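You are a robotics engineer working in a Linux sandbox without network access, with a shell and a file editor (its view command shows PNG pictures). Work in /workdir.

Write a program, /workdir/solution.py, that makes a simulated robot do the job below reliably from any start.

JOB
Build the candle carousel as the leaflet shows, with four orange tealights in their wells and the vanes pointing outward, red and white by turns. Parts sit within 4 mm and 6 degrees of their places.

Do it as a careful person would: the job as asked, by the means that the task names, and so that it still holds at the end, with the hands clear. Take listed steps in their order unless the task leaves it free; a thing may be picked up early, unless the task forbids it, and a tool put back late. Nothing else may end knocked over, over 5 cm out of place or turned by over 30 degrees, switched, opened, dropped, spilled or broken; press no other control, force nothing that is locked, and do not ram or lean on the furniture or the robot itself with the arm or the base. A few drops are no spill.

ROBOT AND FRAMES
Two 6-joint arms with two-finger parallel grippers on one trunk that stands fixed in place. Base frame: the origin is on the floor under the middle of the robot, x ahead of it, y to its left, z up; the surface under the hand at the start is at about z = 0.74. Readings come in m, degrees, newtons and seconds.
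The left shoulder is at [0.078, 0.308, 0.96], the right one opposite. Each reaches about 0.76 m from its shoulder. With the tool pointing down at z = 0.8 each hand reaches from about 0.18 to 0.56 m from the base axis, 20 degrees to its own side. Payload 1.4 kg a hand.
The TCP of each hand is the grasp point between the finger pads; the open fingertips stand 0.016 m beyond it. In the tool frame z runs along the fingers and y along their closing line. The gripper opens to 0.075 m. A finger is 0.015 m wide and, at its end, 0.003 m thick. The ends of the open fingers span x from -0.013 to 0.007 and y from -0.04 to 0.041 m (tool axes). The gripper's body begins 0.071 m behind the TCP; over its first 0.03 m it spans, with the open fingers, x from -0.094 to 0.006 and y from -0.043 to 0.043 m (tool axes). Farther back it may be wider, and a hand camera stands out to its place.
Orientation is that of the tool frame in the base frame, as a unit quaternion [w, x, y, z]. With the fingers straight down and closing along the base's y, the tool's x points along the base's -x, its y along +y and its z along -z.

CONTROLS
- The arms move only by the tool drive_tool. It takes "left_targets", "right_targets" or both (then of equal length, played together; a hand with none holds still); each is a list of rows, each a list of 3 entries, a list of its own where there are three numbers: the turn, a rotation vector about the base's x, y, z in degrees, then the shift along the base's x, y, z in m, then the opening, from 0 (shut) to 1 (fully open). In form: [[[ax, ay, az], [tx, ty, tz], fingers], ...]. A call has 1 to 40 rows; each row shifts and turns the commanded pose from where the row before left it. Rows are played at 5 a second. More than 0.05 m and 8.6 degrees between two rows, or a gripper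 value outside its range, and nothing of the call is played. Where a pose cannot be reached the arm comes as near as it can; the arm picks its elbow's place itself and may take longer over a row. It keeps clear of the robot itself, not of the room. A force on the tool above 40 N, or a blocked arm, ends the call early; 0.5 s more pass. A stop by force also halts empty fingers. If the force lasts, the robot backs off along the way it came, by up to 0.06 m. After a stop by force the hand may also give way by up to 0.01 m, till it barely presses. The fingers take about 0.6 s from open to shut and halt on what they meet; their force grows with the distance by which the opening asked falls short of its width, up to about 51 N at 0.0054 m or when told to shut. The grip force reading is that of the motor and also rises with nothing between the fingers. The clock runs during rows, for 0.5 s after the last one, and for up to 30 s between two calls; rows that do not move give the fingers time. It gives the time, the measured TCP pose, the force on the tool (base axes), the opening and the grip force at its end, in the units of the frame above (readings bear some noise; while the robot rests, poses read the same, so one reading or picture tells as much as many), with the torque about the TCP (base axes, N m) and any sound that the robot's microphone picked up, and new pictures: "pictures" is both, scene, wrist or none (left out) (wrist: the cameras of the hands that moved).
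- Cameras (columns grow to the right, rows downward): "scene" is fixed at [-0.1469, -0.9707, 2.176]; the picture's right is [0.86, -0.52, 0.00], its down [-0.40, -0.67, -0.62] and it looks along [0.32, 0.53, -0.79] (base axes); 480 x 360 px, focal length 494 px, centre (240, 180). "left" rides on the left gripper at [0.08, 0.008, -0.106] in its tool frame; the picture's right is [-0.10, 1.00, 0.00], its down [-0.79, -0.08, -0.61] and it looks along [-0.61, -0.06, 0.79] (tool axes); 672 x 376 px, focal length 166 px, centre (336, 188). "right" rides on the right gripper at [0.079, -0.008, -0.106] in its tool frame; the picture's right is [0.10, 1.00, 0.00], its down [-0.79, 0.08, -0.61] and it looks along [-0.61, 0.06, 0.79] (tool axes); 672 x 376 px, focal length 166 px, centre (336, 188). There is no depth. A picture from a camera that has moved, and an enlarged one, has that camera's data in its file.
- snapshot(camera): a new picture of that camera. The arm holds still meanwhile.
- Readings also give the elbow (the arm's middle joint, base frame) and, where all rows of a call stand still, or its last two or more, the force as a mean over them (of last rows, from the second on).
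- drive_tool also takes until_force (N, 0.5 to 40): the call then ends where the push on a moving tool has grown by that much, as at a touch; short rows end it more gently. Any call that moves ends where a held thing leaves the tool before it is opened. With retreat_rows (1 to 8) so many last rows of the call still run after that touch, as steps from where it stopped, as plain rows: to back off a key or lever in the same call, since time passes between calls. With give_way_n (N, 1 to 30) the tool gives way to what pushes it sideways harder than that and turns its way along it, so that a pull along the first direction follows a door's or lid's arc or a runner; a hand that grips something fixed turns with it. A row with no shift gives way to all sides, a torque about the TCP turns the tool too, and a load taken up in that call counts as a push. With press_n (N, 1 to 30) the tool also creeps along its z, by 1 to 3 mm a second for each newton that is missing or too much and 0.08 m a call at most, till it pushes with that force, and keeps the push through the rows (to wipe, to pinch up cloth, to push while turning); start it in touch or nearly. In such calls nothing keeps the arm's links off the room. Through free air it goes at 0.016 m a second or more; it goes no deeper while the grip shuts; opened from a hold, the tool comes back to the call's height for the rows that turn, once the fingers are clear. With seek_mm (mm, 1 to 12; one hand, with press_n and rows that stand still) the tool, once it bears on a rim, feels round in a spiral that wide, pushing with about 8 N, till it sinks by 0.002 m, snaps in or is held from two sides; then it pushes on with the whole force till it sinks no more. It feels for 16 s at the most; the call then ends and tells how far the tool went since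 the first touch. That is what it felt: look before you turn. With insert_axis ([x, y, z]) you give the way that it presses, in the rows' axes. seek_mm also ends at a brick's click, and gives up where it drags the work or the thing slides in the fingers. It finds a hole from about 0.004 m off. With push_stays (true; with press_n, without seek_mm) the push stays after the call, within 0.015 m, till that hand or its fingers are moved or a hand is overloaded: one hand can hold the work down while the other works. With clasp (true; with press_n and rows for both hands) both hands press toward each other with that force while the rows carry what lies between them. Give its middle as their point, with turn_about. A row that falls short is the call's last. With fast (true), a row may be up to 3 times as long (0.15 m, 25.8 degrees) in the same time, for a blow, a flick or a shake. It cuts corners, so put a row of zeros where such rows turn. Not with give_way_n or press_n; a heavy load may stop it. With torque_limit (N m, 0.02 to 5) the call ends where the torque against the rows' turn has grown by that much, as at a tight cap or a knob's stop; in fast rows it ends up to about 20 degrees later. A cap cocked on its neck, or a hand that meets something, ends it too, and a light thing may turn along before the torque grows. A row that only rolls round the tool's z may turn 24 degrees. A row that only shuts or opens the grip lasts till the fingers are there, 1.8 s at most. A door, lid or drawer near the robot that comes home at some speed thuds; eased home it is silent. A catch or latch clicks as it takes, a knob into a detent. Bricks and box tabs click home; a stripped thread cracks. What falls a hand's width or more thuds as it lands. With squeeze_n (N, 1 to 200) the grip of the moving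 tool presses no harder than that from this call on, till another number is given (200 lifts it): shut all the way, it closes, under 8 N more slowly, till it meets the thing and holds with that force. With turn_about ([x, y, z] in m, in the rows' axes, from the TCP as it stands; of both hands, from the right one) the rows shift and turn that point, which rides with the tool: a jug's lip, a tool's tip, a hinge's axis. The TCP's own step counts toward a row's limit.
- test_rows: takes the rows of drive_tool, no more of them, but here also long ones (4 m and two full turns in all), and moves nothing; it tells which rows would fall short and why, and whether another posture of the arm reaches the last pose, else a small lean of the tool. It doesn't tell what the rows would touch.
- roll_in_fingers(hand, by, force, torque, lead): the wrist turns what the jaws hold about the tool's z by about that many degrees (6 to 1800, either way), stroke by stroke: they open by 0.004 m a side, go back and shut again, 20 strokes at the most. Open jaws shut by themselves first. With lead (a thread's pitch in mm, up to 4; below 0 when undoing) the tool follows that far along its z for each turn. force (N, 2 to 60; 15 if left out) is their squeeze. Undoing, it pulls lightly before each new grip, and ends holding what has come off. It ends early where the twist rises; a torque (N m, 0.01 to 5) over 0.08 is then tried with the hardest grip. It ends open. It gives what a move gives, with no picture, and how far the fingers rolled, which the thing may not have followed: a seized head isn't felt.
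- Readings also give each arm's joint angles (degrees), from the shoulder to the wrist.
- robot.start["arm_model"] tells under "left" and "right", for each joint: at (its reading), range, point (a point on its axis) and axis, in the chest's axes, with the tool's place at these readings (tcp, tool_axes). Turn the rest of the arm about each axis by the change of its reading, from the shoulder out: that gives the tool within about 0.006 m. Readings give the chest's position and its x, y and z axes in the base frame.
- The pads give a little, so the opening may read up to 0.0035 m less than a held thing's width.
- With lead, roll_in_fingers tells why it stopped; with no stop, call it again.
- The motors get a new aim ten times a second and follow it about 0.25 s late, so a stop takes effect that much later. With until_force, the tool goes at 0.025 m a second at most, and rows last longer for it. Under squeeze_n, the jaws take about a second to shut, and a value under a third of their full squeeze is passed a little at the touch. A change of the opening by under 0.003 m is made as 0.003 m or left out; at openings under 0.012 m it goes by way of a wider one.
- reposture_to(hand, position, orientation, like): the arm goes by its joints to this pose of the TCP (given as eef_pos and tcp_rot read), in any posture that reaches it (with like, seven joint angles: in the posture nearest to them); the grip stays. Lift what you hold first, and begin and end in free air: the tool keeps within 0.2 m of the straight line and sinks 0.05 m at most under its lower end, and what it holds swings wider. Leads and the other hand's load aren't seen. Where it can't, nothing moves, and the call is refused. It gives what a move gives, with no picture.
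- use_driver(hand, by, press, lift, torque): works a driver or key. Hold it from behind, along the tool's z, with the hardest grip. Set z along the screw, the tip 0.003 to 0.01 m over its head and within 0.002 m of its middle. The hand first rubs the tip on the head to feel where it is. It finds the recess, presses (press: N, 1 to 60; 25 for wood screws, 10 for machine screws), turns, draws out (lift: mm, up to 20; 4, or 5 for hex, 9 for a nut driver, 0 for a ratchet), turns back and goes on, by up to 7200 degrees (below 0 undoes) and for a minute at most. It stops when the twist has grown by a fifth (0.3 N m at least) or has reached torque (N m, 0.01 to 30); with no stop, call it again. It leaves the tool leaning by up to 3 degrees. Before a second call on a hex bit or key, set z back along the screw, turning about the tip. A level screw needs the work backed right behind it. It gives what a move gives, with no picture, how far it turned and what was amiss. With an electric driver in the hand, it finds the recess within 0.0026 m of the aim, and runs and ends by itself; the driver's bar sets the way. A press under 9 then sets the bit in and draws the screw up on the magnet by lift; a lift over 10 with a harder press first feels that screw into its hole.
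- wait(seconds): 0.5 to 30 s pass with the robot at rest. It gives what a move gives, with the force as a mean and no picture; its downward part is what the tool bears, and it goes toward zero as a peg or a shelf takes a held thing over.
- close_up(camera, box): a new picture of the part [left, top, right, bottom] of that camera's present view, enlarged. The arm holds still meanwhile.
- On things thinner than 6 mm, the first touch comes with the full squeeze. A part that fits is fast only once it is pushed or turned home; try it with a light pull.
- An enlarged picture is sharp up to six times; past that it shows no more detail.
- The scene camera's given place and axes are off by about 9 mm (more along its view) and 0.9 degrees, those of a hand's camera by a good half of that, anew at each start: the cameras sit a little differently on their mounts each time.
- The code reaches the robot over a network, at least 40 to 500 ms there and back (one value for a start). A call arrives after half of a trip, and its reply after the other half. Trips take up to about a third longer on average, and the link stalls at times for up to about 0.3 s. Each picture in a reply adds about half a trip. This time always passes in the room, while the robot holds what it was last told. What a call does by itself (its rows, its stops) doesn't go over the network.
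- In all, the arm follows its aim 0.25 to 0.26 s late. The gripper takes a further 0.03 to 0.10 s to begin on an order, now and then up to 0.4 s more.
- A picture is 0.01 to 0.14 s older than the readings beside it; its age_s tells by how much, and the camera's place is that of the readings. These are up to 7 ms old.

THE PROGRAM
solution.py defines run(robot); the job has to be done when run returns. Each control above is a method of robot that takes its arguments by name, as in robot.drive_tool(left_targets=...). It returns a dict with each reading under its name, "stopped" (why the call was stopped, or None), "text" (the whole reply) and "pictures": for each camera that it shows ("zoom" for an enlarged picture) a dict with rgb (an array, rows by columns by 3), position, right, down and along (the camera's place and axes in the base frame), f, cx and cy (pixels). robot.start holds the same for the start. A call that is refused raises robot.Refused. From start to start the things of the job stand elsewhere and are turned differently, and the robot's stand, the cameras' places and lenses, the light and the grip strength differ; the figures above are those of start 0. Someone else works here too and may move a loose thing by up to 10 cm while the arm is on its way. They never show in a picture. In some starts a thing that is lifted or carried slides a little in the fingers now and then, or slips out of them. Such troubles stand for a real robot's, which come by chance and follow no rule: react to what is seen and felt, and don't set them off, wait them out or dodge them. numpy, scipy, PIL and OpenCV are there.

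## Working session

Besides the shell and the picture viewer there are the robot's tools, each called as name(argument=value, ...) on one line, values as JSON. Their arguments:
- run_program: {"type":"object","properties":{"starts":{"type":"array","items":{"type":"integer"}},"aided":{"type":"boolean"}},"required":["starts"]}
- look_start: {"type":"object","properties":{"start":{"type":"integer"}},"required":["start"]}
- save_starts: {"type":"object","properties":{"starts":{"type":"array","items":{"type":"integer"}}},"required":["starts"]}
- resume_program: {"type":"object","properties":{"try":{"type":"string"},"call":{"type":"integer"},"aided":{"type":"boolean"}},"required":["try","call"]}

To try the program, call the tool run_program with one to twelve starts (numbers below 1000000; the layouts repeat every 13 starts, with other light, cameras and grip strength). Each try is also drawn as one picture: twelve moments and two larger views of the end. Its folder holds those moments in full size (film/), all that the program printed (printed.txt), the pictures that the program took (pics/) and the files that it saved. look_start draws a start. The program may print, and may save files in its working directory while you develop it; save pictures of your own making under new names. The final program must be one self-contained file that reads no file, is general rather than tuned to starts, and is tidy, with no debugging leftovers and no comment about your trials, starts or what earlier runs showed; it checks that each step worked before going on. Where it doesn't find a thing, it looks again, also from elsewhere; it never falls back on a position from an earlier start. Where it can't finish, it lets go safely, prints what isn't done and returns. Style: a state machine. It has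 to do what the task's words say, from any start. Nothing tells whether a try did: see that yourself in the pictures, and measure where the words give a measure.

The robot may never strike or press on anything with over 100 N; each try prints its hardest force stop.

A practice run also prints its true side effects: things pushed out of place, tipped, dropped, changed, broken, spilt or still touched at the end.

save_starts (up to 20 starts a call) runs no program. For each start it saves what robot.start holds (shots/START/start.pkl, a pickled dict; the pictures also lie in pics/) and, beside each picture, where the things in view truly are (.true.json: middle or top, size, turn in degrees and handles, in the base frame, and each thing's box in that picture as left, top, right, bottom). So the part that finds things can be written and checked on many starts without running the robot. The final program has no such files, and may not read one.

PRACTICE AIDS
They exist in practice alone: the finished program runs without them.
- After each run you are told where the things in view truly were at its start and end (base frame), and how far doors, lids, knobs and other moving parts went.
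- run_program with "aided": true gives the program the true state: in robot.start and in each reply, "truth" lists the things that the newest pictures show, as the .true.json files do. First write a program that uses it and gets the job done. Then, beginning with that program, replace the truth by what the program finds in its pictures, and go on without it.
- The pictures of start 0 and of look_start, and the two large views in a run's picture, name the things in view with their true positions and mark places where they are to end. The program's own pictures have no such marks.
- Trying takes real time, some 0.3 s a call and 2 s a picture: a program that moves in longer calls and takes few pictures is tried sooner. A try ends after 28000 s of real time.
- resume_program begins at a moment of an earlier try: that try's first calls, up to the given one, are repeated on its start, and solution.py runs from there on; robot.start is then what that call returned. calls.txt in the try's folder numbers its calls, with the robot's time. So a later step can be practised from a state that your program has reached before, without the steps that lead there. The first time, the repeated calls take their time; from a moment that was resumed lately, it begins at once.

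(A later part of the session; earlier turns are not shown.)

run_program(starts=[3003,3004,3005,3006,3007,3008,3009,3010,3011,3012,3013,3014])

```text
start 3003: the program ran to its end; ended at 1333 s after 835 calls; force stops 0; side effects: none; picture: runs/037_start3003/film.png
truly, at the start (base frame, m): carousel base middle [0.471, -0.081, 0.753], turned -163.0 degrees; spindle middle [0.581, 0.295, 0.826], turned -88.0 degrees; wooden tree middle [0.393, 0.147, 0.787], turned 177.0 degrees; vane hub middle [0.504, 0.146, 0.764], turned 6.0 degrees; finial middle [0.583, 0.225, 0.786], turned -88.0 degrees; orange tealight middle [0.347, 0.252, 0.753], turned 85.0 degrees; orange tealight middle [0.413, 0.207, 0.756], turned 8.0 degrees; orange tealight middle [0.472, 0.322, 0.756], turned -46.0 degrees; orange tealight middle [0.535, 0.232, 0.756], turned -134.0 degrees; red vane middle [0.364, -0.262, 0.756], turned 18.0 degrees; white vane middle [0.467, -0.268, 0.765], turned -92.0 degrees; red vane middle [0.464, -0.38, 0.765], turned -92.0 degrees; white vane middle [0.309, -0.376, 0.751], turned 139.0 degrees; red vane middle [0.556, -0.3, 0.752], turned 175.0 degrees; white vane middle [0.544, -0.383, 0.765], turned -92.0 degrees; vane board middle [0.461, -0.326, 0.752], turned -92.0 degrees
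truly, at the end (base frame, m): carousel base middle [0.471, -0.081, 0.753], turned -163.0 degrees; spindle middle [0.471, -0.081, 0.821], turned -118.0 degrees; wooden tree middle [0.471, -0.081, 0.804], turned 140.0 degrees; vane hub middle [0.472, -0.081, 0.894], turned -47.0 degrees; finial middle [0.472, -0.082, 0.924], turned -126.0 degrees; orange tealight middle [0.503, -0.018, 0.767], turned 152.0 degrees; orange tealight middle [0.437, -0.143, 0.767], turned -34.0 degrees; orange tealight middle [0.408, -0.047, 0.767], turned -96.0 degrees; orange tealight middle [0.533, -0.113, 0.767], turned -174.0 degrees; red vane middle [0.514, -0.126, 0.909], turned -47.0 degrees; white vane middle [0.43, -0.037, 0.911], turned 133.0 degrees; red vane middle [0.49, -0.023, 0.911], turned 73.0 degrees; white vane middle [0.455, -0.14, 0.909], turned -107.0 degrees; red vane middle [0.413, -0.096, 0.91], turned -167.0 degrees; white vane middle [0.532, -0.067, 0.91], turned 13.0 degrees; vane board middle [0.462, -0.326, 0.752], turned -92.0 degrees
The carousel is built.

start 3004: the program ran to its end; ended at 1343 s after 831 calls; force stops 0; side effects: none; picture: runs/037_start3004/film.png
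truly, at the start (base frame, m): carousel base middle [0.466, -0.062, 0.753], turned -63.0 degrees; spindle middle [0.555, 0.294, 0.826], turned -89.0 degrees; wooden tree middle [0.344, 0.145, 0.787], turned 173.0 degrees; vane hub middle [0.463, 0.114, 0.764], turned 57.0 degrees; finial middle [0.554, 0.225, 0.786], turned -89.0 degrees; orange tealight middle [0.313, 0.308, 0.752], turned 77.0 degrees; orange tealight middle [0.421, 0.266, 0.756], turned -72.0 degrees; orange tealight middle [0.486, 0.297, 0.756], turned 112.0 degrees; orange tealight middle [0.495, 0.202, 0.756], turned 75.0 degrees; red vane middle [0.312, -0.291, 0.751], turned 170.0 degrees; white vane middle [0.458, -0.282, 0.765], turned -89.0 degrees; red vane middle [0.46, -0.394, 0.765], turned -89.0 degrees; white vane middle [0.365, -0.436, 0.752], turned -117.0 degrees; red vane middle [0.542, -0.293, 0.756], turned 32.0 degrees; white vane middle [0.548, -0.402, 0.756], turned -37.0 degrees; vane board middle [0.455, -0.34, 0.752], turned -89.0 degrees
truly, at the end (base frame, m): carousel base middle [0.466, -0.062, 0.753], turned -63.0 degrees; spindle middle [0.466, -0.061, 0.821], turned -126.0 degrees; wooden tree middle [0.467, -0.061, 0.804], turned 121.0 degrees; vane hub middle [0.467, -0.06, 0.894], turned 15.0 degrees; finial middle [0.467, -0.06, 0.924], turned -134.0 degrees; orange tealight middle [0.488, 0.006, 0.767], turned 123.0 degrees; orange tealight middle [0.533, -0.083, 0.767], turned -111.0 degrees; orange tealight middle [0.445, -0.129, 0.767], turned 67.0 degrees; orange tealight middle [0.399, -0.04, 0.767], turned 30.0 degrees; red vane middle [0.407, -0.075, 0.911], turned -165.0 degrees; white vane middle [0.423, -0.016, 0.909], turned 135.0 degrees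; red vane middle [0.51, -0.103, 0.911], turned -45.0 degrees; white vane middle [0.451, -0.119, 0.912], turned -105.0 degrees; red vane middle [0.482, 0.0, 0.908], turned 75.0 degrees; white vane middle [0.526, -0.044, 0.909], turned 15.0 degrees; vane board middle [0.455, -0.34, 0.752], turned -89.0 degrees
The carousel is built.

start 3005: the program ran to its end; ended at 1645 s after 911 calls; force stops 0; side effects: none; picture: runs/037_start3005/film.png
truly, at the start (base frame, m): carousel base middle [0.464, 0.003, 0.753], turned 104.0 degrees; spindle middle [0.554, 0.387, 0.826], turned -89.0 degrees; wooden tree middle [0.38, 0.208, 0.787], turned -10.0 degrees; vane hub middle [0.606, 0.223, 0.761], turned -103.0 degrees; finial middle [0.554, 0.317, 0.786], turned -89.0 degrees; orange tealight middle [0.341, 0.359, 0.756], turned 18.0 degrees; orange tealight middle [0.335, 0.285, 0.756], turned -49.0 degrees; orange tealight middle [0.478, 0.383, 0.756], turned 145.0 degrees; orange tealight middle [0.426, 0.322, 0.756], turned -86.0 degrees; red vane middle [0.34, -0.179, 0.755], turned 135.0 degrees; white vane middle [0.446, -0.18, 0.765], turned -89.0 degrees; red vane middle [0.454, -0.328, 0.753], turned -114.0 degrees; white vane middle [0.356, -0.27, 0.76], turned -14.0 degrees; red vane middle [0.602, -0.169, 0.747], turned -98.0 degrees; white vane middle [0.528, -0.291, 0.765], turned -89.0 degrees; vane board middle [0.443, -0.238, 0.752], turned -89.0 degrees
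truly, at the end (base frame, m): carousel base middle [0.464, 0.003, 0.753], turned 104.0 degrees; spindle middle [0.464, 0.004, 0.821], turned -152.0 degrees; wooden tree middle [0.464, 0.003, 0.804], turned -35.0 degrees; vane hub middle [0.464, 0.005, 0.894], turned 108.0 degrees; finial middle [0.465, 0.005, 0.924], turned -126.0 degrees; orange tealight middle [0.426, -0.057, 0.767], turned -45.0 degrees; orange tealight middle [0.523, -0.033, 0.767], turned -131.0 degrees; orange tealight middle [0.403, 0.041, 0.767], turned 100.0 degrees; orange tealight middle [0.5, 0.064, 0.767], turned -114.0 degrees; red vane middle [0.524, -0.008, 0.91], turned -12.0 degrees; white vane middle [0.506, 0.05, 0.909], turned 48.0 degrees; red vane middle [0.446, 0.063, 0.909], turned 108.0 degrees; white vane middle [0.484, -0.054, 0.911], turned -72.0 degrees; red vane middle [0.423, -0.041, 0.911], turned -132.0 degrees; white vane middle [0.404, 0.018, 0.91], turned 168.0 degrees; vane board middle [0.443, -0.238, 0.752], turned -89.0 degrees
The carousel is built.

start 3006: the program ran to its end; ended at 1572 s after 1025 calls; force stops 0; side effects: none; picture: runs/037_start3006/film.png
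truly, at the start (base frame, m): carousel base middle [0.541, 0.082, 0.753], turned -92.0 degrees; spindle middle [0.606, 0.465, 0.826], turned -94.0 degrees; wooden tree middle [0.51, 0.298, 0.787], turned 170.0 degrees; vane hub middle [0.391, 0.317, 0.764], turned 51.0 degrees; finial middle [0.601, 0.396, 0.786], turned -94.0 degrees; orange tealight middle [0.436, 0.522, 0.753], turned -52.0 degrees; orange tealight middle [0.366, 0.454, 0.753], turned -93.0 degrees; orange tealight middle [0.497, 0.47, 0.756], turned -12.0 degrees; orange tealight middle [0.548, 0.405, 0.756], turned 50.0 degrees; red vane middle [0.378, -0.052, 0.756], turned -22.0 degrees; white vane middle [0.506, -0.086, 0.756], turned -8.0 degrees; red vane middle [0.509, -0.193, 0.765], turned -89.0 degrees; white vane middle [0.429, -0.195, 0.765], turned -89.0 degrees; red vane middle [0.587, -0.08, 0.765], turned -89.0 degrees; white vane middle [0.589, -0.192, 0.765], turned -89.0 degrees; vane board middle [0.504, -0.139, 0.752], turned -89.0 degrees
truly, at the end (base frame, m): carousel base middle [0.541, 0.082, 0.753], turned -92.0 degrees; spindle middle [0.541, 0.083, 0.821], turned -119.0 degrees; wooden tree middle [0.541, 0.082, 0.804], turned 149.0 degrees; vane hub middle [0.54, 0.083, 0.894], turned 148.0 degrees; finial middle [0.54, 0.084, 0.924], turned -129.0 degrees; orange tealight middle [0.589, 0.03, 0.767], turned -126.0 degrees; orange tealight middle [0.592, 0.13, 0.767], turned 150.0 degrees; orange tealight middle [0.489, 0.034, 0.767], turned -63.0 degrees; orange tealight middle [0.493, 0.134, 0.767], turned 16.0 degrees; red vane middle [0.543, 0.145, 0.908], turned 88.0 degrees; white vane middle [0.488, 0.116, 0.908], turned 148.0 degrees; red vane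 middle [0.592, 0.051, 0.912], turned -32.0 degrees; white vane middle [0.594, 0.112, 0.911], turned 28.0 degrees; red vane middle [0.486, 0.055, 0.909], turned -152.0 degrees; white vane middle [0.537, 0.022, 0.911], turned -92.0 degrees; spindle board middle [0.507, 0.394, 0.755], turned -94.0 degrees
The carousel is built.

start 3007: the program ran to its end; ended at 1984 s after 1109 calls; force stops 0; side effects: none; picture: runs/037_start3007/film.png
truly, at the start (base frame, m): carousel base middle [0.475, 0.121, 0.753], turned 96.0 degrees; spindle middle [0.555, 0.482, 0.826], turned -90.0 degrees; wooden tree middle [0.335, 0.206, 0.758], turned -11.0 degrees; vane hub middle [0.606, 0.328, 0.761], turned -158.0 degrees; finial middle [0.554, 0.413, 0.786], turned -90.0 degrees; orange tealight middle [0.37, 0.508, 0.756], turned 99.0 degrees; orange tealight middle [0.322, 0.426, 0.754], turned -23.0 degrees; orange tealight middle [0.487, 0.482, 0.756], turned -13.0 degrees; orange tealight middle [0.41, 0.401, 0.756], turned -120.0 degrees; red vane middle [0.365, 0.002, 0.753], turned -8.0 degrees; white vane middle [0.464, -0.087, 0.765], turned -90.0 degrees; red vane middle [0.464, -0.199, 0.765], turned -90.0 degrees; white vane middle [0.38, -0.237, 0.752], turned -85.0 degrees; red vane middle [0.612, -0.084, 0.749], turned -109.0 degrees; white vane middle [0.544, -0.199, 0.765], turned -90.0 degrees; spindle board middle [0.46, 0.405, 0.755], turned -90.0 degrees
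truly, at the end (base frame, m): carousel base middle [0.475, 0.121, 0.753], turned 96.0 degrees; spindle middle [0.475, 0.122, 0.821], turned -136.0 degrees; wooden tree middle [0.475, 0.121, 0.804], turned 24.0 degrees; vane hub middle [0.475, 0.122, 0.894], turned 169.0 degrees; finial middle [0.475, 0.123, 0.924], turned -130.0 degrees; orange tealight middle [0.518, 0.176, 0.767], turned 55.0 degrees; orange tealight middle [0.529, 0.077, 0.767], turned -171.0 degrees; orange tealight middle [0.419, 0.166, 0.767], turned -54.0 degrees; orange tealight middle [0.43, 0.066, 0.767], turned -174.0 degrees; red vane middle [0.455, 0.18, 0.909], turned 109.0 degrees; white vane middle [0.415, 0.134, 0.91], turned 169.0 degrees; red vane middle [0.535, 0.111, 0.91], turned -11.0 degrees; white vane middle [0.495, 0.065, 0.911], turned -71.0 degrees; red vane middle [0.435, 0.076, 0.911], turned -131.0 degrees; white vane middle [0.515, 0.169, 0.909], turned 49.0 degrees; spindle board middle [0.46, 0.405, 0.755], turned -90.0 degrees
The carousel is built.

start 3008: the program ran to its end; ended at 1638 s after 871 calls; force stops 0; side effects: none; picture: runs/037_start3008/film.png
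truly, at the start (base frame, m): carousel base middle [0.479, 0.011, 0.753], turned -95.0 degrees; spindle middle [0.57, 0.41, 0.826], turned -81.0 degrees; wooden tree middle [0.601, 0.19, 0.778], turned 134.0 degrees; vane hub middle [0.497, 0.203, 0.763], turned 48.0 degrees; finial middle [0.579, 0.341, 0.786], turned -81.0 degrees; orange tealight middle [0.381, 0.403, 0.756], turned -117.0 degrees; orange tealight middle [0.346, 0.31, 0.753], turned -29.0 degrees; orange tealight middle [0.453, 0.377, 0.756], turned -45.0 degrees; orange tealight middle [0.471, 0.305, 0.756], turned 94.0 degrees; red vane middle [0.32, -0.152, 0.756], turned 174.0 degrees; white vane middle [0.464, -0.187, 0.765], turned -90.0 degrees; red vane middle [0.464, -0.299, 0.765], turned -90.0 degrees; white vane middle [0.323, -0.312, 0.752], turned -147.0 degrees; red vane middle [0.544, -0.187, 0.765], turned -90.0 degrees; white vane middle [0.544, -0.299, 0.765], turned -90.0 degrees; spindle board middle [0.487, 0.319, 0.755], turned -81.0 degrees
truly, at the end (base frame, m): carousel base middle [0.479, 0.011, 0.753], turned -95.0 degrees; spindle middle [0.479, 0.011, 0.821], turned -156.0 degrees; wooden tree middle [0.479, 0.011, 0.804], turned 114.0 degrees; vane hub middle [0.48, 0.012, 0.894], turned 176.0 degrees; finial middle [0.481, 0.012, 0.924], turned -130.0 degrees; orange tealight middle [0.533, 0.056, 0.767], turned -157.0 degrees; orange tealight middle [0.525, -0.043, 0.767], turned 22.0 degrees; orange tealight middle [0.425, -0.035, 0.767], turned -99.0 degrees; orange tealight middle [0.433, 0.065, 0.767], turned 57.0 degrees; red vane middle [0.419, 0.016, 0.911], turned 176.0 degrees; white vane middle [0.541, 0.009, 0.909], turned -4.0 degrees; red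 vane middle [0.508, -0.043, 0.909], turned -64.0 degrees; white vane middle [0.453, 0.067, 0.911], turned 116.0 degrees; red vane middle [0.514, 0.063, 0.909], turned 57.0 degrees; white vane middle [0.446, -0.039, 0.911], turned -124.0 degrees; spindle board middle [0.487, 0.319, 0.755], turned -81.0 degrees
The carousel is built.

start 3009: the program ran to its end; ended at 1251 s after 801 calls; force stops 0; side effects: none; picture: runs/037_start3009/film.png
truly, at the start (base frame, m): carousel base middle [0.369, 0.014, 0.753], turned 104.0 degrees; spindle middle [0.509, 0.385, 0.826], turned -92.0 degrees; wooden tree middle [0.468, 0.224, 0.787], turned 156.0 degrees; vane hub middle [0.308, 0.225, 0.764], turned -26.0 degrees; finial middle [0.505, 0.316, 0.786], turned -92.0 degrees; orange tealight middle [0.401, 0.427, 0.755], turned -55.0 degrees; orange tealight middle [0.358, 0.342, 0.756], turned 86.0 degrees; orange tealight middle [0.468, 0.415, 0.756], turned 8.0 degrees; orange tealight middle [0.444, 0.342, 0.756], turned 122.0 degrees; red vane middle [0.322, -0.123, 0.753], turned -158.0 degrees; white vane middle [0.414, -0.187, 0.765], turned -90.0 degrees; red vane middle [0.414, -0.299, 0.765], turned -90.0 degrees; white vane middle [0.288, -0.313, 0.752], turned -164.0 degrees; red vane middle [0.539, -0.176, 0.757], turned 121.0 degrees; white vane middle [0.494, -0.299, 0.765], turned -90.0 degrees; spindle board middle [0.411, 0.311, 0.755], turned -92.0 degrees
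truly, at the end (base frame, m): carousel base middle [0.369, 0.014, 0.753], turned 104.0 degrees; spindle middle [0.369, 0.013, 0.821], turned -160.0 degrees; wooden tree middle [0.369, 0.013, 0.804], turned 128.0 degrees; vane hub middle [0.369, 0.012, 0.894], turned -120.0 degrees; finial middle [0.369, 0.011, 0.924], turned -146.0 degrees; orange tealight middle [0.331, -0.046, 0.767], turned -178.0 degrees; orange tealight middle [0.428, -0.023, 0.767], turned 45.0 degrees; orange tealight middle [0.308, 0.051, 0.767], turned -10.0 degrees; orange tealight middle [0.404, 0.074, 0.767], turned 68.0 degrees; red vane middle [0.338, 0.065, 0.911], turned 120.0 degrees; white vane middle [0.308, 0.012, 0.91], turned -180.0 degrees; red vane middle [0.431, 0.012, 0.91], turned 0.0 degrees; white vane middle [0.4, 0.065, 0.911], turned 60.0 degrees; red vane middle [0.339, -0.041, 0.909], turned -120.0 degrees; white vane middle [0.4, -0.041, 0.909], turned -60.0 degrees; spindle board middle [0.411, 0.311, 0.755], turned -92.0 degrees
The carousel is built.

start 3010: the program ran to its end; ended at 2362 s after 1091 calls; force stops 0; side effects: none; picture: runs/037_start3010/film.png
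truly, at the start (base frame, m): carousel base middle [0.539, 0.006, 0.753], turned -89.0 degrees; spindle middle [0.617, 0.376, 0.826], turned -94.0 degrees; wooden tree middle [0.597, 0.23, 0.787], turned -94.0 degrees; vane hub middle [0.398, 0.179, 0.76], turned 21.0 degrees; finial middle [0.611, 0.307, 0.786], turned -94.0 degrees; orange tealight middle [0.383, 0.383, 0.754], turned 97.0 degrees; orange tealight middle [0.41, 0.31, 0.756], turned -166.0 degrees; orange tealight middle [0.469, 0.375, 0.756], turned -179.0 degrees; orange tealight middle [0.562, 0.311, 0.756], turned 80.0 degrees; red vane middle [0.356, -0.194, 0.747], turned -121.0 degrees; white vane middle [0.514, -0.187, 0.765], turned -90.0 degrees; red vane middle [0.514, -0.299, 0.765], turned -90.0 degrees; white vane middle [0.434, -0.299, 0.765], turned -90.0 degrees; white vane middle [0.594, -0.299, 0.765], turned -90.0 degrees; spindle board middle [0.517, 0.305, 0.755], turned -94.0 degrees; vane board middle [0.51, -0.245, 0.752], turned -90.0 degrees
truly, at the end (base frame, m): carousel base middle [0.539, 0.006, 0.753], turned -89.0 degrees; wooden tree middle [0.538, 0.007, 0.804], turned -120.0 degrees; vane hub middle [0.536, 0.01, 0.894], turned -89.0 degrees; finial middle [0.612, 0.307, 0.786], turned -93.0 degrees; orange tealight middle [0.489, -0.044, 0.767], turned -37.0 degrees; orange tealight middle [0.588, 0.057, 0.767], turned 167.0 degrees; orange tealight middle [0.488, 0.055, 0.767], turned 139.0 degrees; orange tealight middle [0.589, -0.043, 0.767], turned 52.0 degrees; red vane middle [0.482, 0.04, 0.906], turned 151.0 degrees; white vane middle [0.534, 0.072, 0.906], turned 91.0 degrees; red vane middle [0.588, 0.042, 0.91], turned 31.0 degrees; white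 vane middle [0.589, -0.019, 0.914], turned -29.0 degrees; red vane middle [0.327, -0.283, 0.729], turned 0.0 degrees; white vane middle [0.483, -0.021, 0.91], turned -149.0 degrees; vane board middle [0.511, -0.245, 0.752], turned -90.0 degrees; spindle board middle [0.517, 0.305, 0.755], turned -94.0 degrees
Not in place: red vane, finial (the red vane is not found).

start 3011: the program ran to its end; ended at 1526 s after 975 calls; force stops 0; side effects: none; picture: runs/037_start3011/film.png
truly, at the start (base frame, m): carousel base middle [0.454, 0.103, 0.753], turned -68.0 degrees; spindle middle [0.555, 0.432, 0.826], turned -90.0 degrees; wooden tree middle [0.641, 0.27, 0.773], turned -177.0 degrees; vane hub middle [0.456, 0.289, 0.764], turned -90.0 degrees; finial middle [0.554, 0.363, 0.786], turned -90.0 degrees; orange tealight middle [0.322, 0.447, 0.754], turned -44.0 degrees; orange tealight middle [0.378, 0.298, 0.756], turned 74.0 degrees; orange tealight middle [0.447, 0.437, 0.756], turned -136.0 degrees; orange tealight middle [0.485, 0.358, 0.756], turned 24.0 degrees; red vane middle [0.341, -0.098, 0.752], turned -77.0 degrees; white vane middle [0.457, -0.122, 0.765], turned -87.0 degrees; red vane middle [0.462, -0.234, 0.765], turned -87.0 degrees; white vane middle [0.382, -0.238, 0.765], turned -87.0 degrees; red vane middle [0.625, -0.119, 0.749], turned -83.0 degrees; white vane middle [0.542, -0.23, 0.765], turned -87.0 degrees; spindle board middle [0.46, 0.355, 0.755], turned -90.0 degrees
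truly, at the end (base frame, m): carousel base middle [0.454, 0.103, 0.753], turned -68.0 degrees; spindle middle [0.455, 0.103, 0.821], turned -127.0 degrees; wooden tree middle [0.455, 0.103, 0.804], turned 142.0 degrees; vane hub middle [0.456, 0.103, 0.894], turned -44.0 degrees; finial middle [0.456, 0.103, 0.924], turned -124.0 degrees; orange tealight middle [0.519, 0.075, 0.767], turned 164.0 degrees; orange tealight middle [0.426, 0.039, 0.767], turned 32.0 degrees; orange tealight middle [0.482, 0.168, 0.767], turned -172.0 degrees; orange tealight middle [0.389, 0.132, 0.767], turned -16.0 degrees; red vane middle [0.515, 0.12, 0.909], turned 16.0 degrees; white vane middle [0.5, 0.061, 0.91], turned -44.0 degrees; red vane middle [0.441, 0.044, 0.91], turned -104.0 degrees; white vane middle [0.397, 0.086, 0.911], turned -164.0 degrees; red vane middle [0.412, 0.146, 0.91], turned 136.0 degrees; white vane middle [0.471, 0.163, 0.91], turned 76.0 degrees; spindle board middle [0.46, 0.355, 0.755], turned -90.0 degrees
The carousel is built.

start 3012: the program ran to its end; ended at 1442 s after 831 calls; force stops 0; side effects: none; picture: runs/037_start3012/film.png
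truly, at the start (base frame, m): carousel base middle [0.394, -0.038, 0.753], turned 89.0 degrees; spindle middle [0.568, 0.34, 0.826], turned -101.0 degrees; wooden tree middle [0.562, 0.136, 0.778], turned 48.0 degrees; vane hub middle [0.469, 0.142, 0.76], turned -3.0 degrees; finial middle [0.553, 0.272, 0.786], turned -101.0 degrees; orange tealight middle [0.4, 0.374, 0.756], turned -1.0 degrees; orange tealight middle [0.341, 0.294, 0.756], turned -107.0 degrees; orange tealight middle [0.475, 0.378, 0.756], turned 77.0 degrees; orange tealight middle [0.461, 0.29, 0.756], turned 119.0 degrees; red vane middle [0.355, -0.183, 0.753], turned 134.0 degrees; white vane middle [0.468, -0.222, 0.765], turned -95.0 degrees; red vane middle [0.457, -0.333, 0.765], turned -95.0 degrees; white vane middle [0.313, -0.325, 0.752], turned 108.0 degrees; red vane middle [0.571, -0.164, 0.752], turned 118.0 degrees; white vane middle [0.537, -0.341, 0.765], turned -95.0 degrees; vane board middle [0.458, -0.279, 0.752], turned -95.0 degrees
truly, at the end (base frame, m): carousel base middle [0.394, -0.038, 0.753], turned 89.0 degrees; spindle middle [0.395, -0.038, 0.821], turned -153.0 degrees; wooden tree middle [0.394, -0.038, 0.804], turned 19.0 degrees; vane hub middle [0.395, -0.038, 0.894], turned -29.0 degrees; finial middle [0.396, -0.038, 0.924], turned -151.0 degrees; orange tealight middle [0.343, -0.086, 0.767], turned -94.0 degrees; orange tealight middle [0.443, -0.088, 0.767], turned 145.0 degrees; orange tealight middle [0.345, 0.014, 0.767], turned 13.0 degrees; orange tealight middle [0.444, 0.012, 0.767], turned 80.0 degrees; red vane middle [0.343, -0.07, 0.911], turned -149.0 degrees; white vane middle [0.342, -0.009, 0.911], turned 151.0 degrees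; red vane middle [0.394, 0.023, 0.91], turned 91.0 degrees; white vane middle [0.397, -0.1, 0.91], turned -89.0 degrees; red vane middle [0.449, -0.068, 0.909], turned -29.0 degrees; white vane middle [0.448, -0.006, 0.909], turned 31.0 degrees; spindle board middle [0.46, 0.282, 0.755], turned -101.0 degrees
The carousel is built.

start 3013: the program ran to its end; ended at 1623 s after 945 calls; force stops 0; side effects: none; picture: runs/037_start3013/film.png
truly, at the start (base frame, m): carousel base middle [0.433, 0.073, 0.753], turned 34.0 degrees; spindle middle [0.537, 0.411, 0.826], turned -88.0 degrees; wooden tree middle [0.232, 0.202, 0.758], turned 55.0 degrees; vane hub middle [0.399, 0.255, 0.764], turned 15.0 degrees; finial middle [0.538, 0.342, 0.786], turned -88.0 degrees; orange tealight middle [0.299, 0.37, 0.753], turned -5.0 degrees; orange tealight middle [0.364, 0.349, 0.756], turned 139.0 degrees; orange tealight middle [0.431, 0.42, 0.756], turned 114.0 degrees; orange tealight middle [0.475, 0.349, 0.756], turned -163.0 degrees; red vane middle [0.254, -0.128, 0.746], turned -148.0 degrees; white vane middle [0.411, -0.168, 0.765], turned -92.0 degrees; red vane middle [0.407, -0.28, 0.765], turned -92.0 degrees; white vane middle [0.295, -0.33, 0.75], turned -15.0 degrees; red vane middle [0.545, -0.119, 0.747], turned 102.0 degrees; white vane middle [0.487, -0.283, 0.765], turned -92.0 degrees; vane board middle [0.405, -0.225, 0.752], turned -92.0 degrees
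truly, at the end (base frame, m): carousel base middle [0.433, 0.073, 0.753], turned 34.0 degrees; spindle middle [0.433, 0.074, 0.821], turned -107.0 degrees; wooden tree middle [0.433, 0.074, 0.804], turned -74.0 degrees; vane hub middle [0.434, 0.074, 0.894], turned -162.0 degrees; finial middle [0.434, 0.075, 0.924], turned -123.0 degrees; orange tealight middle [0.419, 0.004, 0.767], turned 11.0 degrees; orange tealight middle [0.501, 0.06, 0.767], turned 107.0 degrees; orange tealight middle [0.363, 0.087, 0.767], turned 38.0 degrees; orange tealight middle [0.445, 0.143, 0.767], turned 161.0 degrees; red vane middle [0.447, 0.134, 0.909], turned 78.0 degrees; white vane middle [0.389, 0.116, 0.91], turned 138.0 degrees; red vane middle [0.48, 0.033, 0.91], turned -42.0 degrees; white vane middle [0.493, 0.093, 0.909], turned 18.0 degrees; red vane middle [0.376, 0.056, 0.911], turned -162.0 degrees; white vane middle [0.421, 0.014, 0.911], turned -102.0 degrees; vane board middle [0.406, -0.226, 0.752], turned -92.0 degrees
The carousel is built.

start 3014: the program ran to its end; ended at 1815 s after 1056 calls; force stops 0; side effects: none; picture: runs/037_start3014/film.png
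truly, at the start (base frame, m): carousel base middle [0.511, 0.042, 0.753], turned -4.0 degrees; spindle middle [0.638, 0.372, 0.826], turned -87.0 degrees; wooden tree middle [0.644, 0.22, 0.787], turned -67.0 degrees; vane hub middle [0.531, 0.189, 0.764], turned -127.0 degrees; finial middle [0.641, 0.302, 0.786], turned -87.0 degrees; orange tealight middle [0.436, 0.378, 0.756], turned -26.0 degrees; orange tealight middle [0.443, 0.24, 0.756], turned -32.0 degrees; orange tealight middle [0.568, 0.393, 0.756], turned 149.0 degrees; orange tealight middle [0.547, 0.298, 0.756], turned 133.0 degrees; red vane middle [0.391, -0.117, 0.752], turned 77.0 degrees; white vane middle [0.514, -0.187, 0.765], turned -90.0 degrees; red vane middle [0.514, -0.299, 0.765], turned -90.0 degrees; white vane middle [0.413, -0.259, 0.762], turned -67.0 degrees; red vane middle [0.656, -0.173, 0.752], turned -32.0 degrees; white vane middle [0.594, -0.299, 0.765], turned -90.0 degrees; vane board middle [0.51, -0.245, 0.752], turned -90.0 degrees
truly, at the end (base frame, m): carousel base middle [0.511, 0.042, 0.753], turned -4.0 degrees; spindle middle [0.511, 0.042, 0.821], turned -128.0 degrees; wooden tree middle [0.511, 0.042, 0.804], turned -81.0 degrees; vane hub middle [0.51, 0.043, 0.894], turned -167.0 degrees; finial middle [0.51, 0.043, 0.924], turned -122.0 degrees; orange tealight middle [0.557, -0.011, 0.767], turned -73.0 degrees; orange tealight middle [0.564, 0.088, 0.767], turned -49.0 degrees; orange tealight middle [0.465, 0.096, 0.767], turned 113.0 degrees; orange tealight middle [0.457, -0.003, 0.767], turned 99.0 degrees; red vane middle [0.528, 0.101, 0.91], turned 73.0 degrees; white vane middle [0.468, 0.088, 0.91], turned 133.0 degrees; red vane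 middle [0.552, -0.002, 0.91], turned -47.0 degrees; white vane middle [0.57, 0.056, 0.91], turned 13.0 degrees; red vane middle [0.45, 0.029, 0.91], turned -167.0 degrees; white vane middle [0.492, -0.016, 0.91], turned -107.0 degrees; vane board middle [0.509, -0.244, 0.752], turned -90.0 degrees
The carousel is built.
```

View /workdir/runs/037_start3010/film.png

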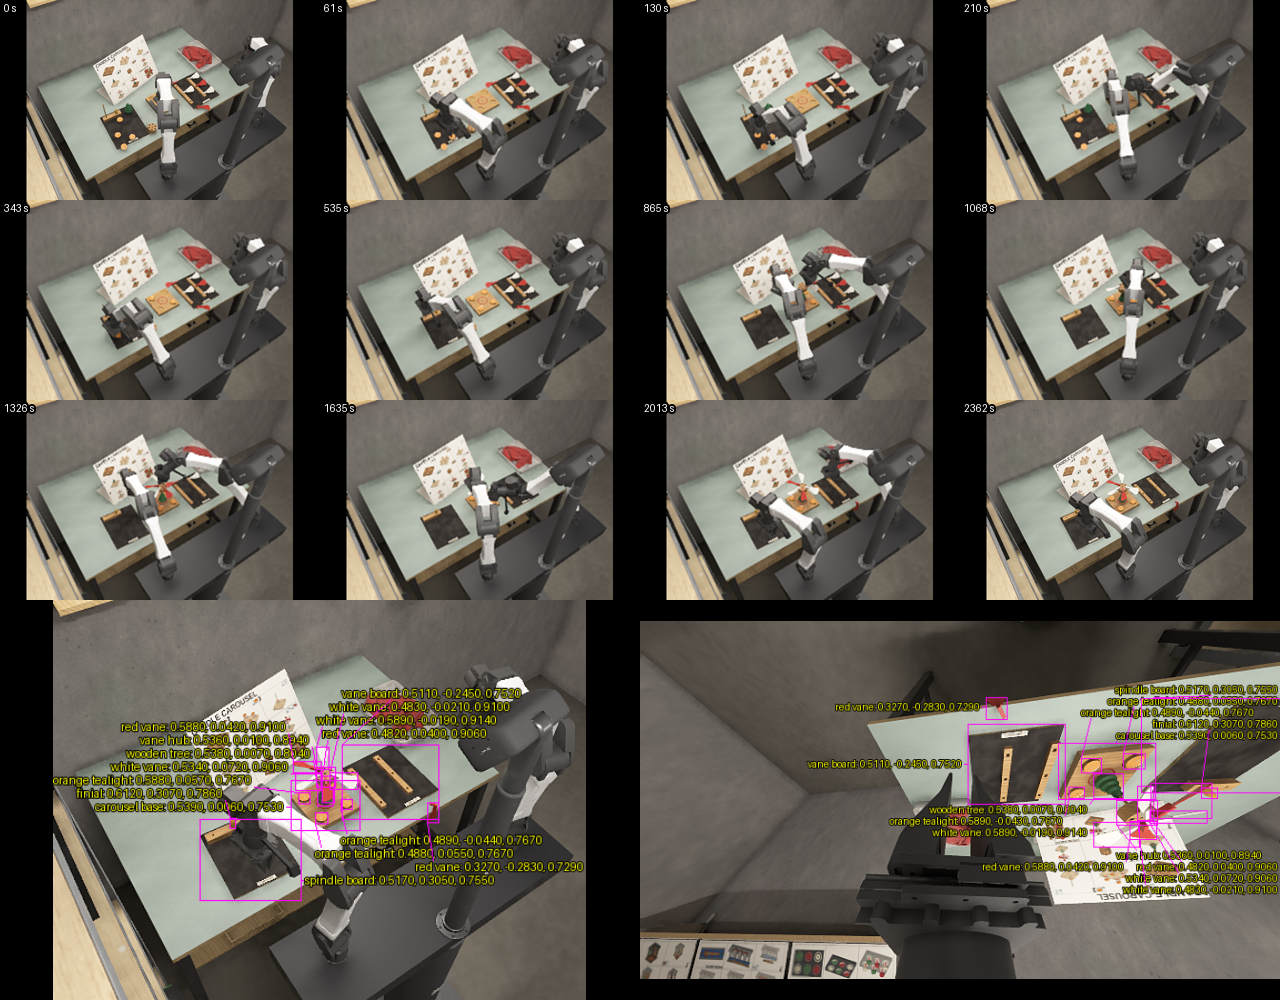

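```bash
cd /workdir; ls runs/037_start3010 | head; grep -v -E "close_up|drive_tool" runs/037_start3010/calls.txt | head; awk 'NR%40==0' runs/037_start3010/calls.txt | cut -c1-160; grep -n -i -E "stopp|left the|thud" runs/037_start3010/calls.txt | head
```

```text
calls.txt
film
film.png
pics
printed.txt
solution.py
4 10.6 s snapshot
26 64.9 s snapshot
40 92.8 s drive_tool
80 182.4 s drive_tool
120 246.2 s drive_tool
160 305.9 s close_up
200 381.8 s close_up
240 455.8 s close_up
280 516.0 s drive_tool
320 589.9 s close_up
360 665.1 s close_up
400 746.9 s drive_tool
440 816.8 s drive_tool
480 873.8 s drive_tool
520 961.9 s drive_tool
560 1034.7 s drive_tool
600 1138.3 s drive_tool
640 1213.8 s drive_tool
680 1300.2 s close_up
720 1373.3 s drive_tool
760 1476.5 s close_up
800 1521.4 s drive_tool
840 1630.0 s drive_tool
880 1737.8 s drive_tool
920 1835.7 s drive_tool
960 1941.9 s drive_tool
1000 2073.5 s close_up
1040 2205.2 s drive_tool
1080 2326.0 s drive_tool
```

```bash
cd /workdir && ls runs/037_start3010/film; cat tmp/mont.py; ./py tmp/mont.py 037_start3010 1000 1500 30
```

```text
00_0s.png
01_61s.png
02_130s.png
03_210s.png
04_343s.png
05_535s.png
06_865s.png
07_1068s.png
08_1326s.png
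09_1635s.png
10_2013s.png
11_2362s.png
import sys,glob,re,os
from PIL import Image,ImageDraw
run=sys.argv[1]; t0,t1,n=float(sys.argv[2]),float(sys.argv[3]),int(sys.argv[4])
calls=[l.split() for l in open(f'runs/{run}/calls.txt')]
pc=[(int(c[0]),float(c[1])) for c in calls if c[3] in('close_up','snapshot')]
pics=[p for p in sorted(glob.glob(f'runs/{run}/pics/*.png'),key=lambda p:int(os.path.basename(p).split('_')[0])) if not os.path.basename(p).startswith('000')]
print(len(pc),len(pics))
sel=[(c,t,p) for (c,t),p in zip(pc,pics) if t0<=t<=t1]
sel=sel[::max(1,len(sel)//n)][:n]
W,H,C=320,180,5
M=Image.new('RGB',(W*C,H*((len(sel)+C-1)//C)))
for i,(c,t,p) in enumerate(sel):
    im=Image.open(p).convert('RGB').resize((W,H)); ImageDraw.Draw(im).text((2,2),f'{c} {t:.0f}s',fill=(255,255,0)); M.paste(im,(i%C*W,i//C*H))
M.save('tmp/m.png')
411 411
```

View /workdir/tmp/m.png

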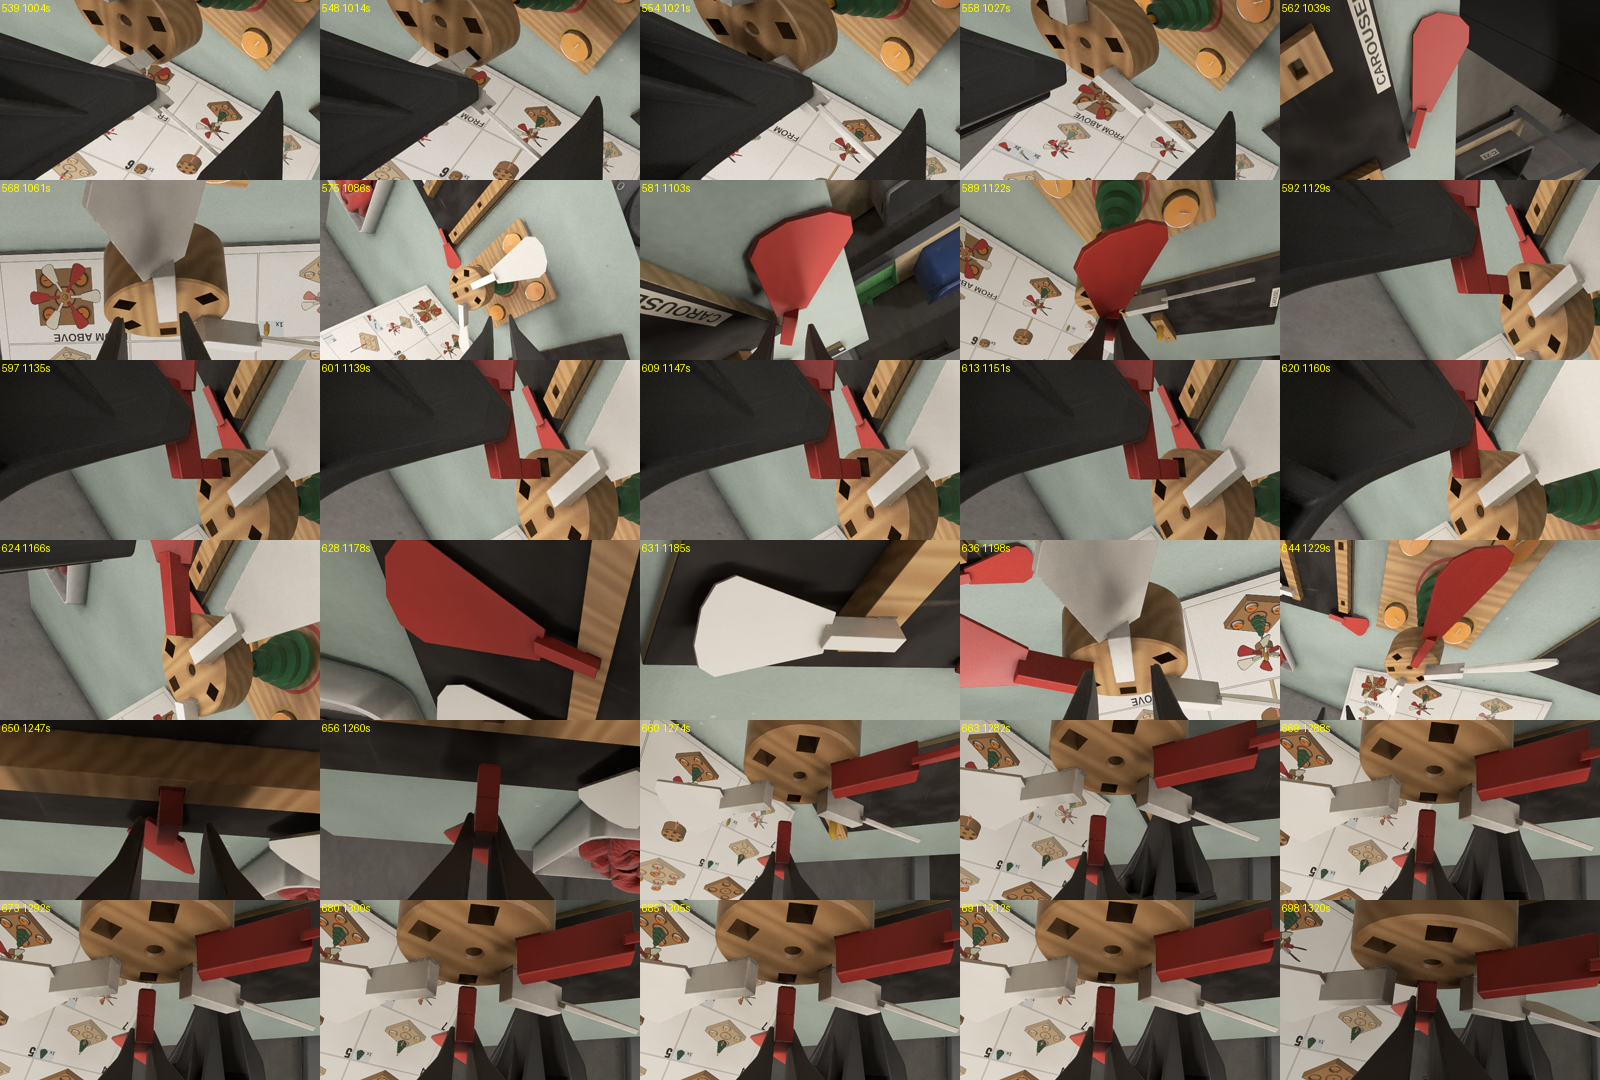

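```bash
cd /workdir && ./py tmp/mont.py 037_start3010 1540 2080 55
```

```text
411 411
```

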